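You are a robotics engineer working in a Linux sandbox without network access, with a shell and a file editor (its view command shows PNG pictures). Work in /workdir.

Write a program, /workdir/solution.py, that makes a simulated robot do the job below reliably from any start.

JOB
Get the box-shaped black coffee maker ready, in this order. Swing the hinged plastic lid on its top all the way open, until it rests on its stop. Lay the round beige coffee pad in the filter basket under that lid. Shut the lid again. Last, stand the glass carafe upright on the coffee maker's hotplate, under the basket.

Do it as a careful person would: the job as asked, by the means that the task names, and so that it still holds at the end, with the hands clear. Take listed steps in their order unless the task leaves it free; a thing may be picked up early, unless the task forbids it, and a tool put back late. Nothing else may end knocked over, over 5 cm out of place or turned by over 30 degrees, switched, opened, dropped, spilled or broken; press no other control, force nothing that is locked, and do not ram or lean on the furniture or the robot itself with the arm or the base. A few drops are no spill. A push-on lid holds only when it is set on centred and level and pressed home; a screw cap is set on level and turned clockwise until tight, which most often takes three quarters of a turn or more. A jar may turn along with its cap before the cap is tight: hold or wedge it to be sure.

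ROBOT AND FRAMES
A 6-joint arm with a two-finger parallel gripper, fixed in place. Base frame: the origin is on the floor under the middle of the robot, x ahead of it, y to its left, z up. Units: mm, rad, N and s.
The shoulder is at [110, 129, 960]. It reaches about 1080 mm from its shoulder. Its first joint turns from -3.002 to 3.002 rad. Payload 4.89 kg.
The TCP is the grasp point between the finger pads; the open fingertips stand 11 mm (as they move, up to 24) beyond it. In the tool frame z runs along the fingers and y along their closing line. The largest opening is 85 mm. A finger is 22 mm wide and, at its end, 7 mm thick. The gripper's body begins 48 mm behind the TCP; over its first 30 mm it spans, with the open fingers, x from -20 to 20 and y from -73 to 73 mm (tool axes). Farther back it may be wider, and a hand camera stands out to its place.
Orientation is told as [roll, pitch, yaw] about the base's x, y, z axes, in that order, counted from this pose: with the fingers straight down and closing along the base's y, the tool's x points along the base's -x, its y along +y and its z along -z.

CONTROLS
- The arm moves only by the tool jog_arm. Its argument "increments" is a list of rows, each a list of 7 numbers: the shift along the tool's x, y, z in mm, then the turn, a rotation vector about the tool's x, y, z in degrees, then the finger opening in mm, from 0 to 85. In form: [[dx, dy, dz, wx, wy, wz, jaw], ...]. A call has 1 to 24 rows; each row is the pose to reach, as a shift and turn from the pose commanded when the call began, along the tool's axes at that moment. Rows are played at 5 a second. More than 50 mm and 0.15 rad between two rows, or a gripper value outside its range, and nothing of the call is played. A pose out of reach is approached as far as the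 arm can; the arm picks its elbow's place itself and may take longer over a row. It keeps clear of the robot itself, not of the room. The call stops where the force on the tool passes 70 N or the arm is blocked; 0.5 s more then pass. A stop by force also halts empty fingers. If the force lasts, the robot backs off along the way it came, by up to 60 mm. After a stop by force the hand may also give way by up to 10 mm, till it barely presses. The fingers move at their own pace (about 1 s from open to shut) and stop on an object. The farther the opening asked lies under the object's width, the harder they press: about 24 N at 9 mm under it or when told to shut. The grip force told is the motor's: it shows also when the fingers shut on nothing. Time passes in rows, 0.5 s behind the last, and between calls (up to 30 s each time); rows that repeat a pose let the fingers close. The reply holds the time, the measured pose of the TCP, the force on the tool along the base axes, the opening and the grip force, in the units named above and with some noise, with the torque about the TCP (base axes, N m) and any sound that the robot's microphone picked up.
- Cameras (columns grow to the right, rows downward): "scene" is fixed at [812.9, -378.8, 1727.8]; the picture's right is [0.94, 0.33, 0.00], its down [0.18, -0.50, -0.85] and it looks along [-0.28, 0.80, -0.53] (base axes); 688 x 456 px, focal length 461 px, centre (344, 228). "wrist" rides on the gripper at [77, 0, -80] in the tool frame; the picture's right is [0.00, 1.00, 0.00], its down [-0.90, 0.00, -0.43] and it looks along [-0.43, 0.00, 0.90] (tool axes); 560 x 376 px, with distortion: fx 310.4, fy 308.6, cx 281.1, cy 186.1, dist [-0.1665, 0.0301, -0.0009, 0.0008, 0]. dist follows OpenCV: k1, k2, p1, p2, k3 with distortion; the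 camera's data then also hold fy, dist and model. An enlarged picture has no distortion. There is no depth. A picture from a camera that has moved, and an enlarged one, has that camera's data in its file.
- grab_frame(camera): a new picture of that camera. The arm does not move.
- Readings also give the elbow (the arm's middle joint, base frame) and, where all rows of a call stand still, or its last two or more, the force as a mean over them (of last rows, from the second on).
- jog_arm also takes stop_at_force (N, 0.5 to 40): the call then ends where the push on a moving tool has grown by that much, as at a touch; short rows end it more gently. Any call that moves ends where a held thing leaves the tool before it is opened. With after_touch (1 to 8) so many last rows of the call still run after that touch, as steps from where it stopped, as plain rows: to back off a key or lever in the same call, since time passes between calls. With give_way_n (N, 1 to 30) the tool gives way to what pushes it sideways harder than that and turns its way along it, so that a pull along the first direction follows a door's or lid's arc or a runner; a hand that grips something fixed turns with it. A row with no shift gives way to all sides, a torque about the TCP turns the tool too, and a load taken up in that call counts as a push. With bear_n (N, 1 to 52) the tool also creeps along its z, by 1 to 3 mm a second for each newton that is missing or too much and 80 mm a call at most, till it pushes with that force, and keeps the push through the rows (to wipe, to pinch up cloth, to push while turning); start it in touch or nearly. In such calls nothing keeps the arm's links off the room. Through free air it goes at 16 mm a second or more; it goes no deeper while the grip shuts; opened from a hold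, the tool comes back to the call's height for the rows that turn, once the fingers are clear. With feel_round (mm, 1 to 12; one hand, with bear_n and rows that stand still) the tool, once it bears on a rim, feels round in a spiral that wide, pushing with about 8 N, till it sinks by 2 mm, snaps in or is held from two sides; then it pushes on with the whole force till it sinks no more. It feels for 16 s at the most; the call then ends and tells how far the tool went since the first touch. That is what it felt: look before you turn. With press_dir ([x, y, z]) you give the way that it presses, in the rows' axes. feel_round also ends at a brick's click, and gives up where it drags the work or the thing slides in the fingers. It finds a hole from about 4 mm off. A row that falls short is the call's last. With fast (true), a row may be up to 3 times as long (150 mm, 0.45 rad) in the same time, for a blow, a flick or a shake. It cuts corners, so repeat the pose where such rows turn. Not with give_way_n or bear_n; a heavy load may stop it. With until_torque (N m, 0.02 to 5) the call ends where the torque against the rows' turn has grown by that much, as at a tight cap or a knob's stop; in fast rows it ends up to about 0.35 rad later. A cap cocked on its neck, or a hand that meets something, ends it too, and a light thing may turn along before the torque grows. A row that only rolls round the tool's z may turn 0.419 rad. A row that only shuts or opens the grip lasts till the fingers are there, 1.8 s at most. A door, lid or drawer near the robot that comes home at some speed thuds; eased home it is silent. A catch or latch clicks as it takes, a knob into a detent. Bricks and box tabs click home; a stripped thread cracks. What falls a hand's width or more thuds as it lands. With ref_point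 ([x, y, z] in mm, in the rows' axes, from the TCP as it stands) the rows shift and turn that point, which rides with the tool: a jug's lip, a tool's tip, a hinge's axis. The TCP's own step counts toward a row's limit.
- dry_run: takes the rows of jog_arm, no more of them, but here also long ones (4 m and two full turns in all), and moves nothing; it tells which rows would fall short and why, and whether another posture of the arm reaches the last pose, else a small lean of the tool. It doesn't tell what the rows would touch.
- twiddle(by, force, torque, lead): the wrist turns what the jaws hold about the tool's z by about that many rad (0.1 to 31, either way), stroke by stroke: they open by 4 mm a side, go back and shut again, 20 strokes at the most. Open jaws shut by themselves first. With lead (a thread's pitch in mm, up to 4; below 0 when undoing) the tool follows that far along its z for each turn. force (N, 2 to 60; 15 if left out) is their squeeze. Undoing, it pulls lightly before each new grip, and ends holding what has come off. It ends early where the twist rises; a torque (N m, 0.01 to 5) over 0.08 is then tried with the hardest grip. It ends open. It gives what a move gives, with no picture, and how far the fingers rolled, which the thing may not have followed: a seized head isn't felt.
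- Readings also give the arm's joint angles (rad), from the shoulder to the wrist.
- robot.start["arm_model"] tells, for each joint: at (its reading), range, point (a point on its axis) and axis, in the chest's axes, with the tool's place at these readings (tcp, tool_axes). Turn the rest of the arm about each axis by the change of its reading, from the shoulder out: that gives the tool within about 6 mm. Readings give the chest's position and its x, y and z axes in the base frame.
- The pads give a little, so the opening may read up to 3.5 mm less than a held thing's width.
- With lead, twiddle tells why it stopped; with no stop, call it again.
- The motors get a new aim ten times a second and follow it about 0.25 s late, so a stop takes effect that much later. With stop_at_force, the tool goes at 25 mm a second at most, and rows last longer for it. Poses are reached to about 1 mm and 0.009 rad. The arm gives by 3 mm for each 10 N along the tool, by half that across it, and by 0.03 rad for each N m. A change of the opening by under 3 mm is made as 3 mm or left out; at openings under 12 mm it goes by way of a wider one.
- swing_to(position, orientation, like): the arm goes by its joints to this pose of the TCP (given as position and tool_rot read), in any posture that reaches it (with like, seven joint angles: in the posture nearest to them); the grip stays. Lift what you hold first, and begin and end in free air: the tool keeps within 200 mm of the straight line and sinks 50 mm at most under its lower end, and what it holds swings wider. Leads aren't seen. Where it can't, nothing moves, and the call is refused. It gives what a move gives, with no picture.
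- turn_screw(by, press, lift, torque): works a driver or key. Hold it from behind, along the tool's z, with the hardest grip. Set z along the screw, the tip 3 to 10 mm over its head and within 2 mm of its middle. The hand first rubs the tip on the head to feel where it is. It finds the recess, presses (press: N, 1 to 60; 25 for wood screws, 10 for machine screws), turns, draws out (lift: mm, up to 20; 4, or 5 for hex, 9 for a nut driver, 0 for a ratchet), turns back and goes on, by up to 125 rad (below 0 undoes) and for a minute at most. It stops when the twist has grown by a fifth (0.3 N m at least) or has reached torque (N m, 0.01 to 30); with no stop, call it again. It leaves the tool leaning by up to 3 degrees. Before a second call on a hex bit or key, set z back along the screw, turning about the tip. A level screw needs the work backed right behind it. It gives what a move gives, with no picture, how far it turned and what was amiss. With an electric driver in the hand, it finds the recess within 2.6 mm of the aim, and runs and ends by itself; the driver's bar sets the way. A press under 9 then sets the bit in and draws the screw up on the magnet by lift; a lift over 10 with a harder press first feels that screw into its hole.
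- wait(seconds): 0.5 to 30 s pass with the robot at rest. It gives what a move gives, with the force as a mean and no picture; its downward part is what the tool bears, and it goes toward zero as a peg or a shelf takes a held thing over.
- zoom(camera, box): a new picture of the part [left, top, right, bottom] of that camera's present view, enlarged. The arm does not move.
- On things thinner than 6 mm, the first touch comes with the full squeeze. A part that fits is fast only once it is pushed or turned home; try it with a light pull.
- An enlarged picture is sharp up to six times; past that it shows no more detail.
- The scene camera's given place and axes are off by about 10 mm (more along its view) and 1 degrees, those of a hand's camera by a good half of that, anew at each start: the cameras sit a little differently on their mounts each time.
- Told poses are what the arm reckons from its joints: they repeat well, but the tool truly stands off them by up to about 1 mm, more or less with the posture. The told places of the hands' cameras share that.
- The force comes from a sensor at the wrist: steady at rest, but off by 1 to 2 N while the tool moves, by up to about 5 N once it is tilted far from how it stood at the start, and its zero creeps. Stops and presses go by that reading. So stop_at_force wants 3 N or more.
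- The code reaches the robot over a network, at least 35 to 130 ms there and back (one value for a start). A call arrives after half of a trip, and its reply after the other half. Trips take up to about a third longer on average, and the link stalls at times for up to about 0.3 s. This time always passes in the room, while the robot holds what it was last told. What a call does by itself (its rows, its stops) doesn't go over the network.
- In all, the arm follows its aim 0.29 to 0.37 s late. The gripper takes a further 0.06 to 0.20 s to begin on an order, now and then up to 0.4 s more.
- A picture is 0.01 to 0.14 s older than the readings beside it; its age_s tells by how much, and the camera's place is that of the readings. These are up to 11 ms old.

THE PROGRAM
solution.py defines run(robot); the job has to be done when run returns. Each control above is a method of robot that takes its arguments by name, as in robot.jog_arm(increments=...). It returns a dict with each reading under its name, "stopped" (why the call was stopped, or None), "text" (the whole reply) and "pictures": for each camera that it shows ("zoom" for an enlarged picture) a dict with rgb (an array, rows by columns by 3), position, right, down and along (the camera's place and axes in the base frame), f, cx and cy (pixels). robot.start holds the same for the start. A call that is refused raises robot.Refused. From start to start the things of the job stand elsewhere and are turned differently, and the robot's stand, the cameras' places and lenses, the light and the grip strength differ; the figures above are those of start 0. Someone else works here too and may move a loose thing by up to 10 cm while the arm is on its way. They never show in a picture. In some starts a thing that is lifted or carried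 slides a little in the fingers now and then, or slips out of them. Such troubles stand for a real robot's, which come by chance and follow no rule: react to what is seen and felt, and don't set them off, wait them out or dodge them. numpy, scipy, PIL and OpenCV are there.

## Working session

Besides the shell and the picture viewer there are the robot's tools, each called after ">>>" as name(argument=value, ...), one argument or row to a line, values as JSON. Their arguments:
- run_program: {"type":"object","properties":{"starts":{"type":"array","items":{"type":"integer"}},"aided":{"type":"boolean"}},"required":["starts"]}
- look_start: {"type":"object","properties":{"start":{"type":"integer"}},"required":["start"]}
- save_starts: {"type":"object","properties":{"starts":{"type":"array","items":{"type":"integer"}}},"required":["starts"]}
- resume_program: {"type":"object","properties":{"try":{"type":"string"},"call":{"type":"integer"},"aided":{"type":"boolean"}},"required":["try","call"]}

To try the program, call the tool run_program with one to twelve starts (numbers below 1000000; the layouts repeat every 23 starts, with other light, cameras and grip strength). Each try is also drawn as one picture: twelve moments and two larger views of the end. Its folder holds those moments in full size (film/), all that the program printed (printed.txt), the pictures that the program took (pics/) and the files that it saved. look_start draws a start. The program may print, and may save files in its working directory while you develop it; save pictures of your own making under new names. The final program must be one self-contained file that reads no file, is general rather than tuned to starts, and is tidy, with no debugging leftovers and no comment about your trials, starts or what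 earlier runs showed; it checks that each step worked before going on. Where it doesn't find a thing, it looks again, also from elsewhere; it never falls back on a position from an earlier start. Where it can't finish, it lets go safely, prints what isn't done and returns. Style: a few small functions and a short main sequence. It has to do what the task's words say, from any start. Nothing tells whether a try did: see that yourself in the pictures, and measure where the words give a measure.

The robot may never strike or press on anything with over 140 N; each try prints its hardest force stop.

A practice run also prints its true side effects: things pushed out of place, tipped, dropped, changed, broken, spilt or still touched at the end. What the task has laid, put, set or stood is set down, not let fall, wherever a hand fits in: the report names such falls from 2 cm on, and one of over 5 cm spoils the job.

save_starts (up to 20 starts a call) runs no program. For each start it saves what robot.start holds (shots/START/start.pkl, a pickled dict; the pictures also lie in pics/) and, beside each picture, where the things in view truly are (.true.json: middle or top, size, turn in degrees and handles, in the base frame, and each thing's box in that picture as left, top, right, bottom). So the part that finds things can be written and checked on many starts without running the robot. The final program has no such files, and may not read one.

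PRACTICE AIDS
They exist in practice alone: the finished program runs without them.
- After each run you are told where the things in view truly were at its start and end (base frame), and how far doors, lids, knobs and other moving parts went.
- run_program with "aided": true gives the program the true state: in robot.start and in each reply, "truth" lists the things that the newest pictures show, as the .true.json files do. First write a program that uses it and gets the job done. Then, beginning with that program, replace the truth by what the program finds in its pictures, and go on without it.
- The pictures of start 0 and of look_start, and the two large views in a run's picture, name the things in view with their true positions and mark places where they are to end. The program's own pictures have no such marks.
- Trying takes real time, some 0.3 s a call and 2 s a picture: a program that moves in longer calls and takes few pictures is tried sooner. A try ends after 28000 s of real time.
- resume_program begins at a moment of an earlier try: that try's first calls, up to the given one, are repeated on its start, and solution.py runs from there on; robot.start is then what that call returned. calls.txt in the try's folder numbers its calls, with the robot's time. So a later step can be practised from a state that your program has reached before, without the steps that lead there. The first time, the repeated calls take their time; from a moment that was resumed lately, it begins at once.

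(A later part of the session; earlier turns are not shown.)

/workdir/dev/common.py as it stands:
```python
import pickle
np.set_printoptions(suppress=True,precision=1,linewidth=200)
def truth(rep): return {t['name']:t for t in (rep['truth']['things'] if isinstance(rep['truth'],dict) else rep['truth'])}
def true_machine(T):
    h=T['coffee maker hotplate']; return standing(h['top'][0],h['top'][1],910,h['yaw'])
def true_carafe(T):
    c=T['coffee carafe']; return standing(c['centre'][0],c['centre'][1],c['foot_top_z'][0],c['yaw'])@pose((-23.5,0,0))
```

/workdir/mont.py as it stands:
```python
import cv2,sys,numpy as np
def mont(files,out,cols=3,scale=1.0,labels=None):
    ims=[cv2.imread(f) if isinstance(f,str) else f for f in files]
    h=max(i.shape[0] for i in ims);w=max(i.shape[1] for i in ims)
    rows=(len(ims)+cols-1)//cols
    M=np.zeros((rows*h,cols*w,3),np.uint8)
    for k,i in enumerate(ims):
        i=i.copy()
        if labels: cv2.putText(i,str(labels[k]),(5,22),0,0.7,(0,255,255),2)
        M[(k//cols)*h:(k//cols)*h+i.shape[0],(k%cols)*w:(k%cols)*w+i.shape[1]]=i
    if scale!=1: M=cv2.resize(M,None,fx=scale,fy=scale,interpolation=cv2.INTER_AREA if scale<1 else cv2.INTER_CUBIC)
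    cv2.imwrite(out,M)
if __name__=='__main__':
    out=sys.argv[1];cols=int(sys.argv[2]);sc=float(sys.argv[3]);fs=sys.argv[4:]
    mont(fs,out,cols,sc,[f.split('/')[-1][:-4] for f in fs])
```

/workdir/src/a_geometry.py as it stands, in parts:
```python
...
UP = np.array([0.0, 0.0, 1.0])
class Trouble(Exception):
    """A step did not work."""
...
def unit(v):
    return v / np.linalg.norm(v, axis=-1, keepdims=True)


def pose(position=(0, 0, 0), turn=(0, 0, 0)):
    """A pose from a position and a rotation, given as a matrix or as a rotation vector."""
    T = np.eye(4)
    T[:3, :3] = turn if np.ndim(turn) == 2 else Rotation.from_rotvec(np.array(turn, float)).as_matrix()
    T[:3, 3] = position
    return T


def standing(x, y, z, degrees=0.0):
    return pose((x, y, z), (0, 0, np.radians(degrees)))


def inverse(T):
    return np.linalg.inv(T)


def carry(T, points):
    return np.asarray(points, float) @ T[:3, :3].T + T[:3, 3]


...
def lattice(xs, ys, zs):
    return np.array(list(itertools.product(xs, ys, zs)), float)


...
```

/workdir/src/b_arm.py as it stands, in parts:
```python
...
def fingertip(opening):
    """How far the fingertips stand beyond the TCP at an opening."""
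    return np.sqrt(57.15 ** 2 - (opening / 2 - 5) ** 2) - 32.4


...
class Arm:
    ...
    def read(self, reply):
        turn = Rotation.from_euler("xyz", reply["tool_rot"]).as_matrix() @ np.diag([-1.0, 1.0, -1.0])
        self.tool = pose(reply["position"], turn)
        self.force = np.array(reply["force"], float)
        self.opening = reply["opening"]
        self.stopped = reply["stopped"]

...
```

View /workdir/v/a.png

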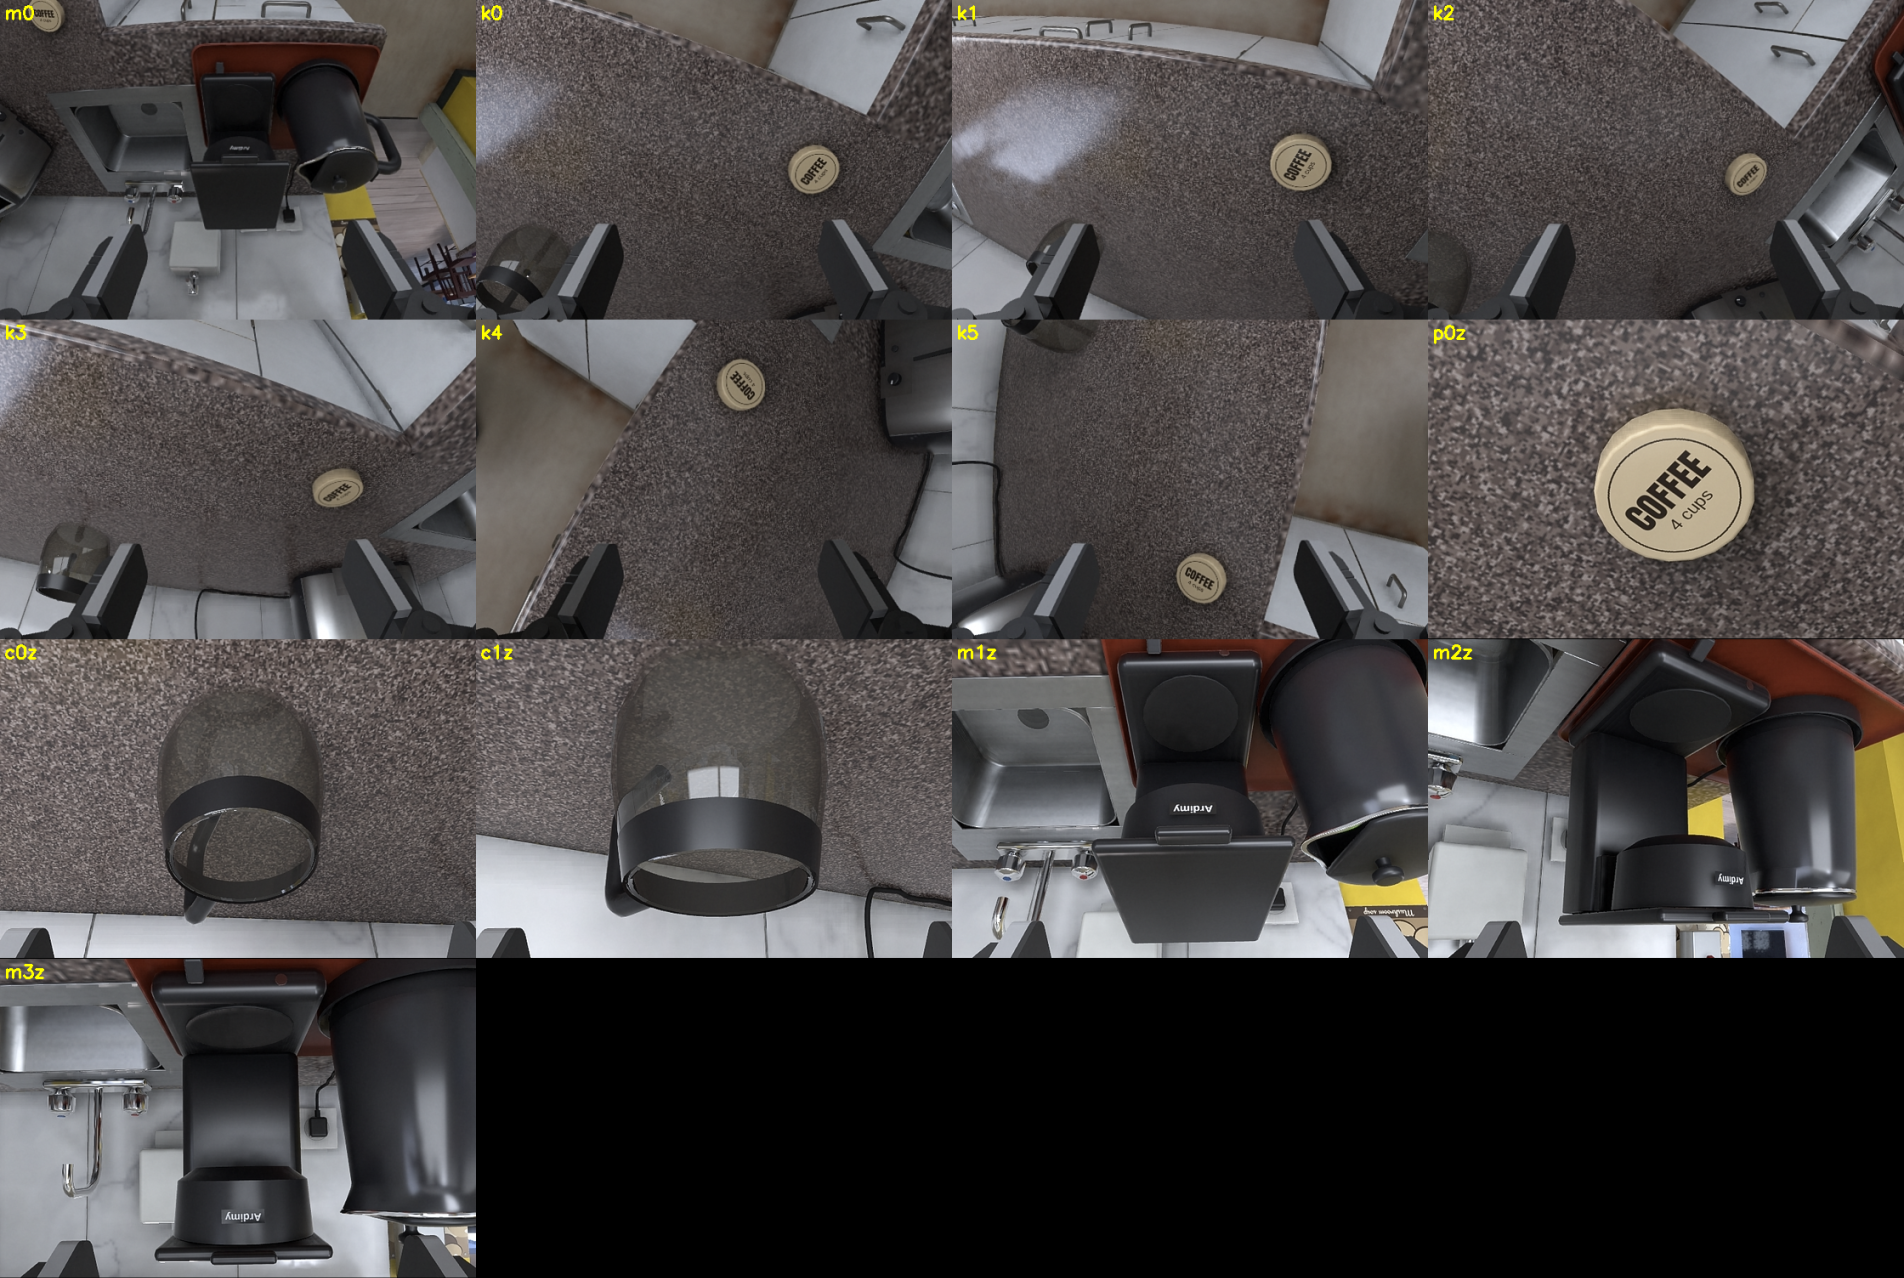

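>>> run_program(
  starts=[2,3,4,6,12,17,20,22],
  aided=true,
)

```text
start 2: the program ran to its end; ended at 46 s after 34 calls; force stops 0; side effects: none; picture: runs/009_start2/film.png
truly, at the start (base frame, mm): coffee maker lid middle [668.0, -392.0, 1152.0], turned to -0.0 degrees (shut 0.0, open 88.0); coffee pad middle [407.0, -731.0, 918.0], turned 97.0 degrees; coffee carafe middle [95.0, -1016.0, 966.0], turned 91.0 degrees; coffee maker hotplate top [632.0, -392.0, 948.0], turned -90.0 degrees
truly, at the end (base frame, mm): coffee maker lid middle [668.0, -392.0, 1152.0], turned to -0.0 degrees (shut 0.0, open 88.0); coffee pad middle [407.0, -731.0, 918.0], turned 97.0 degrees; coffee carafe middle [95.0, -1016.0, 966.0], turned 91.0 degrees; coffee maker hotplate top [632.0, -392.0, 948.0], turned -90.0 degrees; coffee maker power switch middle [554.0, -427.0, 926.0], turned to -0.0 degrees (shut 0.0, open 50.0); kettle lid middle [627.0, -219.0, 1130.0], turned to -0.0 degrees (shut 0.0, open 82.0); coffee maker middle [669.0, -392.0, 1030.0], turned -90.0 degrees; kettle middle [632.0, -192.0, 1029.0], turned 82.0 degrees; coffee tray middle [647.0, -296.0, 918.0], turned -90.0 degrees; kettle base middle [627.0, -223.0, 926.0], turned 82.0 degrees
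truly, parts that move: coffee maker lid turns from 0 (shut) to 88 (open) degrees: -0 at the start, -0 to -0 on the way, -0 at the end; kettle lid turns from 0 (shut) to 82 (open) degrees: -0 at the start, -0 to -0 on the way, -0 at the end; coffee maker power switch turns from 0 (shut) to 50 (open) degrees: -0 at the start, -0 to -0 on the way, -0 at the end; toaster browning dial turns from 0 (shut) to 250 (open) degrees: 100 at the start, 100 to 100 on the way, 100 at the end; crockery cupboard cutlery drawer slides from 0 (shut) to 440 (open) mm: 0 at the start, 0 to 0 on the way, 0 at the end
c0 dp -20
c1 dp -10

start 3: the program ran to its end; ended at 42 s after 34 calls; force stops 0; side effects: none; picture: runs/009_start3/film.png
truly, at the start (base frame, mm): coffee maker lid middle [784.0, 160.0, 1152.0], turned to -0.0 degrees (shut 0.0, open 88.0); coffee pad middle [924.0, -331.0, 918.0], turned -51.0 degrees; coffee carafe middle [649.0, -674.0, 966.0], turned 16.0 degrees; coffee maker hotplate top [760.0, 135.0, 948.0], turned -45.0 degrees
truly, at the end (base frame, mm): coffee maker lid middle [784.0, 160.0, 1152.0], turned to -0.0 degrees (shut 0.0, open 88.0); coffee pad middle [924.0, -331.0, 918.0], turned -51.0 degrees; coffee carafe middle [649.0, -674.0, 966.0], turned 16.0 degrees; coffee maker hotplate top [760.0, 135.0, 948.0], turned -45.0 degrees; coffee maker power switch middle [729.0, 55.0, 926.0], turned to -0.0 degrees (shut 0.0, open 50.0); kettle lid middle [634.0, 253.0, 1130.0], turned to -0.0 degrees (shut 0.0, open 82.0); coffee maker middle [786.0, 161.0, 1030.0], turned -45.0 degrees; kettle middle [617.0, 276.0, 1029.0], turned 127.0 degrees; coffee tray middle [702.0, 213.0, 918.0], turned -45.0 degrees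; kettle base middle [636.0, 251.0, 926.0], turned 127.0 degrees
truly, parts that move: coffee maker lid turns from 0 (shut) to 88 (open) degrees: -0 at the start, -0 to -0 on the way, -0 at the end; kettle lid turns from 0 (shut) to 82 (open) degrees: -0 at the start, -0 to -0 on the way, -0 at the end; coffee maker power switch turns from 0 (shut) to 50 (open) degrees: -0 at the start, -0 to -0 on the way, -0 at the end; toaster browning dial turns from 0 (shut) to 250 (open) degrees: 100 at the start, 100 to 100 on the way, 100 at the end
p0 dp -10

start 4: the program ran to its end; ended at 43 s after 34 calls; force stops 0; side effects: none; picture: runs/009_start4/film.png
truly, at the start (base frame, mm): coffee maker lid middle [492.0, 568.0, 1152.0], turned to -0.0 degrees (shut 0.0, open 88.0); coffee pad middle [872.0, 330.0, 918.0], turned -61.0 degrees; coffee carafe middle [1029.0, 155.0, 966.0], turned -107.0 degrees; coffee maker hotplate top [492.0, 532.0, 948.0], turned 0.0 degrees
truly, at the end (base frame, mm): coffee maker lid middle [492.0, 568.0, 1152.0], turned to -0.0 degrees (shut 0.0, open 88.0); coffee pad middle [872.0, 330.0, 918.0], turned -61.0 degrees; coffee carafe middle [1029.0, 155.0, 966.0], turned -107.0 degrees; coffee maker hotplate top [492.0, 532.0, 948.0], turned 0.0 degrees; coffee maker power switch middle [527.0, 454.0, 926.0], turned to -0.0 degrees (shut 0.0, open 50.0); kettle lid middle [319.0, 527.0, 1130.0], turned to -0.0 degrees (shut 0.0, open 82.0); coffee maker middle [492.0, 569.0, 1030.0], turned 0.0 degrees; kettle middle [292.0, 532.0, 1029.0], turned 172.0 degrees; coffee tray middle [396.0, 547.0, 918.0], turned 0.0 degrees; kettle base middle [323.0, 527.0, 926.0], turned 172.0 degrees
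truly, parts that move: coffee maker lid turns from 0 (shut) to 88 (open) degrees: -0 at the start, -0 to -0 on the way, -0 at the end; kettle lid turns from 0 (shut) to 82 (open) degrees: -0 at the start, -0 to -0 on the way, -0 at the end; coffee maker power switch turns from 0 (shut) to 50 (open) degrees: -0 at the start, -0 to -0 on the way, -0 at the end; toaster browning dial turns from 0 (shut) to 250 (open) degrees: 100 at the start, 100 to 100 on the way, 100 at the end; toaster cancel button slides from 0 (shut) to 2 (open) mm: -0 at the start, -0 to -0 on the way, -0 at the end
c0 dp -10

start 6: the program ran to its end; ended at 44 s after 34 calls; force stops 0; side effects: none; picture: runs/009_start6/film.png
truly, at the start (base frame, mm): coffee maker lid middle [492.0, 568.0, 1152.0], turned to -0.0 degrees (shut 0.0, open 88.0); coffee pad middle [824.0, 89.0, 918.0], turned 0.0 degrees; coffee carafe middle [1023.0, 162.0, 966.0], turned 30.0 degrees; coffee maker hotplate top [492.0, 532.0, 948.0], turned 0.0 degrees
truly, at the end (base frame, mm): coffee maker lid middle [492.0, 568.0, 1152.0], turned to -0.0 degrees (shut 0.0, open 88.0); coffee pad middle [824.0, 89.0, 918.0], turned 0.0 degrees; coffee carafe middle [1023.0, 162.0, 966.0], turned 30.0 degrees; coffee maker hotplate top [492.0, 532.0, 948.0], turned 0.0 degrees; coffee maker power switch middle [527.0, 454.0, 926.0], turned to -0.0 degrees (shut 0.0, open 50.0); kettle lid middle [319.0, 527.0, 1130.0], turned to -0.0 degrees (shut 0.0, open 82.0); coffee maker middle [492.0, 569.0, 1030.0], turned 0.0 degrees; kettle middle [292.0, 532.0, 1029.0], turned 172.0 degrees; coffee tray middle [396.0, 547.0, 918.0], turned 0.0 degrees; kettle base middle [323.0, 527.0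, 926.0], turned 172.0 degrees
truly, parts that move: coffee maker lid turns from 0 (shut) to 88 (open) degrees: -0 at the start, -0 to -0 on the way, -0 at the end; kettle lid turns from 0 (shut) to 82 (open) degrees: -0 at the start, -0 to -0 on the way, -0 at the end; coffee maker power switch turns from 0 (shut) to 50 (open) degrees: -0 at the start, -0 to -0 on the way, -0 at the end; toaster browning dial turns from 0 (shut) to 250 (open) degrees: 100 at the start, 100 to 100 on the way, 100 at the end; toaster cancel button slides from 0 (shut) to 2 (open) mm: -0 at the start, -0 to -0 on the way, -0 at the end
c0 dp -10

start 12: the program ran to its end; ended at 42 s after 34 calls; force stops 0; side effects: none; picture: runs/009_start12/film.png
truly, at the start (base frame, mm): coffee maker lid middle [749.0, 54.0, 1152.0], turned to -0.0 degrees (shut 0.0, open 88.0); coffee pad middle [834.0, -353.0, 918.0], turned -25.0 degrees; coffee carafe middle [762.0, -530.0, 966.0], turned -75.0 degrees; coffee maker hotplate top [724.0, 29.0, 948.0], turned -45.0 degrees; mug middle [709.0, 274.0, 1399.0], turned 135.0 degrees; kettle lid middle [599.0, 147.0, 1130.0], turned to -0.0 degrees (shut 0.0, open 82.0); mug middle [791.0, 212.0, 1399.0], turned 55.0 degrees
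truly, at the end (base frame, mm): coffee maker lid middle [749.0, 54.0, 1152.0], turned to -0.0 degrees (shut 0.0, open 88.0); coffee pad middle [834.0, -353.0, 918.0], turned -25.0 degrees; coffee carafe middle [762.0, -530.0, 966.0], turned -75.0 degrees; coffee maker hotplate top [724.0, 29.0, 948.0], turned -45.0 degrees; coffee maker power switch middle [693.0, -52.0, 926.0], turned to -0.0 degrees (shut 0.0, open 50.0); kettle lid middle [599.0, 147.0, 1130.0], turned to -0.0 degrees (shut 0.0, open 82.0); coffee maker middle [750.0, 55.0, 1030.0], turned -45.0 degrees; kettle middle [582.0, 170.0, 1029.0], turned 127.0 degrees; coffee tray middle [667.0, 107.0, 918.0], turned -45.0 degrees; kettle base middle [601.0, 145.0, 926.0], turned 127.0 degrees
truly, parts that move: coffee maker lid turns from 0 (shut) to 88 (open) degrees: -0 at the start, -0 to -0 on the way, -0 at the end; kettle lid turns from 0 (shut) to 82 (open) degrees: -0 at the start, -0 to -0 on the way, -0 at the end; coffee maker power switch turns from 0 (shut) to 50 (open) degrees: -0 at the start, -0 to -0 on the way, -0 at the end; toaster browning dial turns from 0 (shut) to 250 (open) degrees: 100 at the start, 100 to 100 on the way, 100 at the end; toaster cancel button slides from 0 (shut) to 2 (open) mm: -0 at the start, -0 to -0 on the way, -0 at the end

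start 17: the program ran to its end; ended at 45 s after 35 calls; force stops 0; side effects: none; picture: runs/009_start17/film.png
truly, at the start (base frame, mm): coffee maker lid middle [608.0, 124.0, 1152.0], turned to -0.0 degrees (shut 0.0, open 88.0); coffee pad middle [780.0, -489.0, 918.0], turned -126.0 degrees; coffee carafe middle [670.0, -676.0, 966.0], turned 118.0 degrees; coffee maker hotplate top [583.0, 99.0, 948.0], turned -45.0 degrees; mug middle [567.0, 345.0, 1399.0], turned 135.0 degrees; mug middle [650.0, 283.0, 1399.0], turned 55.0 degrees; mug middle [708.0, 224.0, 1399.0], turned 65.0 degrees; kettle lid middle [457.0, 218.0, 1130.0], turned to -0.0 degrees (shut 0.0, open 82.0); mug middle [773.0, 158.0, 1399.0], turned 23.0 degrees
truly, at the end (base frame, mm): coffee maker lid middle [608.0, 124.0, 1152.0], turned to -0.0 degrees (shut 0.0, open 88.0); coffee pad middle [780.0, -489.0, 918.0], turned -126.0 degrees; coffee carafe middle [670.0, -676.0, 966.0], turned 118.0 degrees; coffee maker hotplate top [583.0, 99.0, 948.0], turned -45.0 degrees; coffee maker power switch middle [552.0, 19.0, 926.0], turned to -0.0 degrees (shut 0.0, open 50.0); kettle lid middle [457.0, 218.0, 1130.0], turned to -0.0 degrees (shut 0.0, open 82.0); coffee maker middle [609.0, 125.0, 1030.0], turned -45.0 degrees; kettle middle [441.0, 240.0, 1029.0], turned 127.0 degrees; coffee tray middle [526.0, 178.0, 918.0], turned -45.0 degrees; kettle base middle [460.0, 215.0, 926.0], turned 127.0 degrees
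truly, parts that move: coffee maker lid turns from 0 (shut) to 88 (open) degrees: -0 at the start, -0 to -0 on the way, -0 at the end; kettle lid turns from 0 (shut) to 82 (open) degrees: -0 at the start, -0 to -0 on the way, -0 at the end; coffee maker power switch turns from 0 (shut) to 50 (open) degrees: -0 at the start, -0 to -0 on the way, -0 at the end; toaster browning dial turns from 0 (shut) to 250 (open) degrees: 100 at the start, 100 to 100 on the way, 100 at the end; toaster cancel button slides from 0 (shut) to 2 (open) mm: -0 at the start, -0 to -0 on the way, -0 at the end; toaster lever slides from 0 (shut) to 76 (open) mm: -0 at the start, -0 to -0 on the way, -0 at the end
p0 dp -10
c0 dp -10

start 20: the program ran to its end; ended at 43 s after 34 calls; force stops 0; side effects: none; picture: runs/009_start20/film.png
truly, at the start (base frame, mm): coffee maker lid middle [442.0, 618.0, 1152.0], turned to -0.0 degrees (shut 0.0, open 88.0); coffee pad middle [1026.0, 311.0, 918.0], turned -21.0 degrees; coffee carafe middle [970.0, 65.0, 966.0], turned 95.0 degrees; coffee maker hotplate top [442.0, 582.0, 948.0], turned 0.0 degrees
truly, at the end (base frame, mm): coffee maker lid middle [442.0, 618.0, 1152.0], turned to -0.0 degrees (shut 0.0, open 88.0); coffee pad middle [1026.0, 311.0, 918.0], turned -21.0 degrees; coffee carafe middle [970.0, 65.0, 966.0], turned 95.0 degrees; coffee maker hotplate top [442.0, 582.0, 948.0], turned 0.0 degrees; coffee maker power switch middle [477.0, 504.0, 926.0], turned to -0.0 degrees (shut 0.0, open 50.0); kettle lid middle [269.0, 577.0, 1130.0], turned to -0.0 degrees (shut 0.0, open 82.0); coffee maker middle [442.0, 619.0, 1030.0], turned 0.0 degrees; kettle middle [242.0, 582.0, 1029.0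], turned 172.0 degrees; coffee tray middle [346.0, 597.0, 918.0], turned 0.0 degrees; kettle base middle [273.0, 577.0, 926.0], turned 172.0 degrees
truly, parts that move: coffee maker lid turns from 0 (shut) to 88 (open) degrees: -0 at the start, -0 to -0 on the way, -0 at the end; kettle lid turns from 0 (shut) to 82 (open) degrees: -0 at the start, -0 to -0 on the way, -0 at the end; coffee maker power switch turns from 0 (shut) to 50 (open) degrees: -0 at the start, -0 to -0 on the way, -0 at the end; toaster browning dial turns from 0 (shut) to 250 (open) degrees: 100 at the start, 100 to 100 on the way, 100 at the end; toaster cancel button slides from 0 (shut) to 2 (open) mm: -0 at the start, -0 to -0 on the way, -0 at the end
p0 dp -20

start 22: the program ran to its end; ended at 42 s after 32 calls; force stops 0; side effects: none; picture: runs/009_start22/film.png
truly, at the start (base frame, mm): coffee maker lid middle [537.0, 407.0, 1152.0], turned to -0.0 degrees (shut 0.0, open 88.0); coffee pad middle [726.0, -283.0, 918.0], turned -31.0 degrees; coffee carafe middle [522.0, -345.0, 966.0], turned -72.0 degrees; coffee maker hotplate top [512.0, 382.0, 948.0], turned -45.0 degrees
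truly, at the end (base frame, mm): coffee maker lid middle [537.0, 407.0, 1152.0], turned to -0.0 degrees (shut 0.0, open 88.0); coffee pad middle [726.0, -283.0, 918.0], turned -31.0 degrees; coffee carafe middle [522.0, -345.0, 966.0], turned -72.0 degrees; coffee maker hotplate top [512.0, 382.0, 948.0], turned -45.0 degrees; coffee maker power switch middle [481.0, 302.0, 926.0], turned to -0.0 degrees (shut 0.0, open 50.0); kettle lid middle [386.0, 501.0, 1130.0], turned to -0.0 degrees (shut 0.0, open 82.0); coffee maker middle [538.0, 409.0, 1030.0], turned -45.0 degrees; kettle middle [370.0, 523.0, 1029.0], turned 127.0 degrees; coffee tray middle [455.0, 461.0, 918.0], turned -45.0 degrees; kettle base middle [389.0, 498.0, 926.0], turned 127.0 degrees
truly, parts that move: coffee maker lid turns from 0 (shut) to 88 (open) degrees: -0 at the start, -0 to -0 on the way, -0 at the end; kettle lid turns from 0 (shut) to 82 (open) degrees: -0 at the start, -0 to -0 on the way, -0 at the end; coffee maker power switch turns from 0 (shut) to 50 (open) degrees: -0 at the start, -0 to -0 on the way, -0 at the end; toaster browning dial turns from 0 (shut) to 250 (open) degrees: 100 at the start, 100 to 100 on the way, 100 at the end; crockery cupboard cutlery drawer slides from 0 (shut) to 440 (open) mm: 0 at the start, 0 to 0 on the way, 0 at the end
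p0 dp -20
m3 the arm fell short None [[ -69.1  -73.6  129.7   21.4   38.1 -131.4]] [[ -70.2  -68.5  126.2   19.7   41.7 -135.9]]
```

```bash
cd /workdir; cat > src/c_vision.py <<'E'
# ---------------------------------------------------------------- pictures

class View:
    """A picture with its camera; `mount` corrects the camera's told pose."""

    def __init__(self, picture, mount=np.eye(4)):
        self.rgb = np.asarray(picture["rgb"], np.float32)
        axes = np.column_stack([picture["right"], picture["down"], picture["along"]])
        self.told = pose(picture["position"], Rotation.from_matrix(axes).as_matrix())
        self.camera = self.told @ mount
        self.focal = np.array([picture["f"], picture.get("fy") or picture["f"]])
        self.centre = np.array([picture["cx"], picture["cy"]]) - 0.5
        self.lens = np.array(picture["dist"] if "dist" in picture else np.zeros(5), float)
        self.light = np.log(self.rgb.mean(2) + 8)
        self.hidden = np.zeros(self.light.shape, np.uint8)

    def project(self, points):
        seen = (points - self.camera[:3, 3]) @ self.camera[:3, :3]
        x, y = np.moveaxis(seen[..., :2] / np.maximum(seen[..., 2:], 1.0), -1, 0)
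        k1, k2, p1, p2, k3 = self.lens
        r2 = x * x + y * y
        scale = 1 + r2 * (k1 + r2 * (k2 + r2 * k3)) + 2 * p1 * y + 2 * p2 * x
        pixels = np.stack([x * scale + p2 * r2, y * scale + p1 * r2], axis=-1) * self.focal + self.centre
        return np.clip(pixels, -9999, 9999)

    def sample(self, image, pixels):
        """The image's values at a 2-D array of pixels; NaN where nothing is seen."""
        image = np.where(self.hidden, np.nan, image).astype(np.float32)
        return cv2.remap(image, pixels.astype(np.float32), None, cv2.INTER_LINEAR, borderValue=np.nan)

    def hull(self, points):
        """The indices of the points that form the outline of a convex body."""
        return cv2.convexHull(self.project(points).astype(np.float32), returnPoints=False)[:, 0]

    def cover(self, points):
        """A mask of the pixels that a convex body covers."""
        outline = np.round(self.project(points[self.hull(points)]) * 8).astype(np.int32)
        return cv2.fillConvexPoly(np.zeros_like(self.hidden), outline, 1, shift=3)

    def hide_fingers(self, tool, opening):
        tip = fingertip(opening)
        for side in (-1, 1):
            inner = opening / 2 - 2
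            pad = lattice((-13, 13), (side * inner, side * (inner + 14)), (tip + 2, tip - 42))
            knuckle = lattice((-21, 21), (side * (inner - 6), side * 78), (tip - 38, -75))
            self.hidden |= self.cover(carry(tool, pad)) | self.cover(carry(tool, knuckle))


def floor_grid(middle, half, step):
    """A square grid of level points round a point."""
    steps = np.arange(-half, half + step / 2, step)
    x, y = np.meshgrid(steps, steps)
    return np.dstack([x, y, 0 * x]) + middle


def search(view, marks, middle, half, step, turns, allowed=None):
    """The level pose near `middle` at which marks (image, points, weight) score best, and that score."""
    border = int(max(np.hypot(*points[:, :2].T).max() for _, points, _ in marks) / step) + 1
    wide = floor_grid(middle, half + border * step, step)
    places = wide[border:-border, border:-border]
    size = len(places)
    scores = np.zeros((len(turns), size, size), np.float32)
    for image, points, weight in marks:
        for z in np.unique(points[:, 2]):
            layer = np.nan_to_num(view.sample(image, view.project(wide + z * UP))) * (weight / len(points))
            for score, turn in zip(scores, turns):
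                shifts = carry(standing(0, 0, 0, turn), points[points[:, 2] == z])[:, :2] / step
                for i, j in np.round(shifts).astype(int) + border:
                    score += layer[j:j + size, i:i + size]
    if allowed is not None:
        scores[:, ~allowed(places)] = -np.inf
    k, j, i = np.unravel_index(scores.argmax(), scores.shape)
    return standing(*places[j, i], turns[k]), float(scores.max())


def outline(view, parts, spacing=5.0):
    """Points on the visible outline of a set of convex parts, with their outward directions in the picture."""
    points, normals = [], []
    for part in parts:
        corners = part[view.hull(part)]
        pixels = view.project(corners)
        for a, b, along in zip(corners, np.roll(corners, -1, 0), np.roll(pixels, -1, 0) - pixels):
            n = int(min(np.linalg.norm(along), 1000) / spacing + 0.7)
            points += [a + (b - a) * (k + 0.5) / n for k in range(n)]
            normals += [(along[1], -along[0])] * n
    points, normals = np.reshape(points, (-1, 3)), unit(np.reshape(normals, (-1, 2)))
    if not len(points):
        return points, normals
    covered = np.max([view.cover(part) for part in parts], axis=0)
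    free = view.sample(covered, (view.project(points) + 3 * normals)[None])[0] == 0
    return points[free], normals[free]


def edges(view, image, points, normals, reach):
    """How far along each normal the image steps up most clearly, and by how much."""
    steps = np.arange(-reach - 3, reach + 4)
    across = view.project(points)[:, None] + steps[:, None] * normals[:, None]
    along = normals[:, None, ::-1] * (1, -1)
    profile = np.mean([view.sample(image, across + k * along) for k in (-2, -1, 0, 1, 2)], axis=0)
    rise = np.nan_to_num(profile[:, 3:-1] + profile[:, 4:] - profile[:, 1:-3] - profile[:, :-4]) / 2
    best = (np.minimum(rise[:, 1:-1], 0.4 + 0.2 * rise[:, 1:-1]) * (1 - 0.4 * (steps[3:-3] / reach) ** 2)).argmax(1)
    before, peak, after = (rise[np.arange(len(rise)), best + k] for k in range(3))
    fraction = np.clip((after - before) / np.maximum(2 * (2 * peak - before - after), 1e-6), -0.5, 0.5)
    return best - reach + fraction, peak


def fit(views, image_of, parts, start, freedom, reaches=(12, 8, 5, 3, 2)):
    """Fit the outline of a body, darker inside than out, to the views.

    `freedom` tells how far it may be off along and about its own axes. Gives its pose and the share of the outline
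    that lies on an edge.
    """
    free = np.flatnonzero(freedom)
    spread = np.array(freedom, float)[free]

    def placed(x):
        change = np.zeros(6)
        change[free] = x * spread
        return start @ pose(change[:3], change[3:])

    def misfit(x):
        T = placed(x)
        return np.concatenate([((view.project(carry(T, own)) - target) * normals).sum(1)
                               for view, own, target, normals in matches] + [x])

    x, share = np.zeros(len(free)), 0.0
    images = [image_of(view) for view in views]
    for reach in reaches:
        T, matches, count = placed(x), [], 0
        for view, image in zip(views, images):
            points, normals = outline(view, [carry(T, part) for part in parts])
            count += len(points)
            if len(points):
                depth = np.linalg.norm(T[:3, 3] - view.camera[:3, 3])
                shift, strength = edges(view, image, points, normals, int(reach * view.focal[0] / depth) + 2)
                keep = strength > 0.1
                target = view.project(points) + shift[:, None] * normals
                matches.append((view, carry(inverse(T), points[keep]), target[keep], normals[keep]))
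        if count < 20:
            return T, 0.0
        result = least_squares(misfit, x, loss="cauchy", f_scale=max(reach / 3, 1.0))
        x, share = result.x, (np.abs(result.fun[:-len(x)]) < 1.5).sum() / count
    return placed(x), share


def calibrate(views, middle):
    """The correction of the hand camera's mount, and the counter's height, from views of the counter's grain."""
    def on_counter(view, seen, x):
        camera = view.told @ pose(x[:3], x[3:6] / 500)
        rays = seen @ camera[:3, :3].T
        return camera[:2, 3] + rays[:, :2] * ((middle[2] + x[6] - camera[2, 3]) / rays[:, 2:])

    def misfit(x):
        return np.concatenate([(on_counter(a, seen_a, x) - on_counter(b, seen_b, x)).ravel()
                               for a, b, seen_a, seen_b in matches] + [x / 20])

    x = np.zeros(7)
    for reach in (45, 12, 5):
        grid = floor_grid(middle + x[6] * UP, 260, 1.0)
        grains, matches = [], []
        for view in views:
            view.camera = view.told @ pose(x[:3], x[3:6] / 500)
            top_view = view.sample(view.light, view.project(grid))
            grains.append(cv2.GaussianBlur(top_view, None, 0.7) - cv2.GaussianBlur(top_view, None, 3))
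        for (a, grain_a), (b, grain_b) in itertools.combinations(zip(views, grains), 2):
            here, there = matching_patches(grain_a, np.nan_to_num(grain_b), reach)
            if len(here):
                seen = [carry(inverse(view.camera), grid[0, 0] + np.column_stack([places, np.zeros(len(places))]))
                        for view, places in ((a, here), (b, there))]
                matches.append((a, b, *seen))
        result = least_squares(misfit, x, loss="soft_l1" if reach > 20 else "cauchy", f_scale=0.5)
        x = result.x
    if len(matches) < len(views) or (np.abs(result.fun) < 1).sum() < 200:
        raise Trouble("the hand camera could not be calibrated")
    return pose(x[:3], x[3:6] / 500), middle[2] + x[6]


def matching_patches(first, second, reach, half=20):
    """The middles (column, row) of patches of the first image, and where each is found again in the second."""
    here, there = [], []
    places = range(half + reach, len(first) - half - reach - 1, 36)
    for i, j in itertools.product(places, places):
        patch = first[j - half:j + half + 1, i - half:i + half + 1]
        if np.isnan(patch).any():
            continue
        wide = half + reach
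        fits = cv2.matchTemplate(second[j - wide:j + wide + 1, i - wide:i + wide + 1], patch, cv2.TM_CCOEFF_NORMED)
        v, u = np.unravel_index(fits.argmax(), fits.shape)
        others = cv2.circle(fits.copy(), (int(u), int(v)), 3, 0, -1)
        if fits[v, u] > max(0.25, 1.4 * others.max()) and 0 < min(u, v) and max(u, v) < 2 * reach:
            fine = [(c - a) / (2 * (2 * b - a - c)) for a, b, c in (fits[v, u - 1:u + 2], fits[v - 1:v + 2, u])]
            here.append((i, j))
            there.append((i + u - reach + fine[0], j + v - reach + fine[1]))
    return np.array(here), np.array(there)


E
cat > load.py <<'E'
import glob,time
for f in sorted(glob.glob('src/*.py')): exec(open(f).read())
exec(open('dev/common.py').read())
from mont import mont
def datasets(pat='runs/00[89]_start*/data.pkl'):
    for f in sorted(glob.glob(pat)): yield int(f.split('start')[1].split('/')[0]),pickle.load(open(f,'rb'))
def paint(view,parts=(),pts=None,sc=1,g=.7):
    im=(255*(view.rgb[...,::-1]/255)**g).astype(np.uint8).copy(); im[view.hidden>0]//=2
    im=cv2.resize(im,None,fx=sc,fy=sc,interpolation=cv2.INTER_CUBIC)
    if len(parts): pts=outline(view,parts)[0]
    if pts is not None:
        for u in (view.project(pts)+.5)*sc-.5: cv2.circle(im,tuple(np.round(u).astype(int).tolist()),1 if sc>1 else 0,(0,255,255),-1)
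    return im
E
```

```text
(no output)
```

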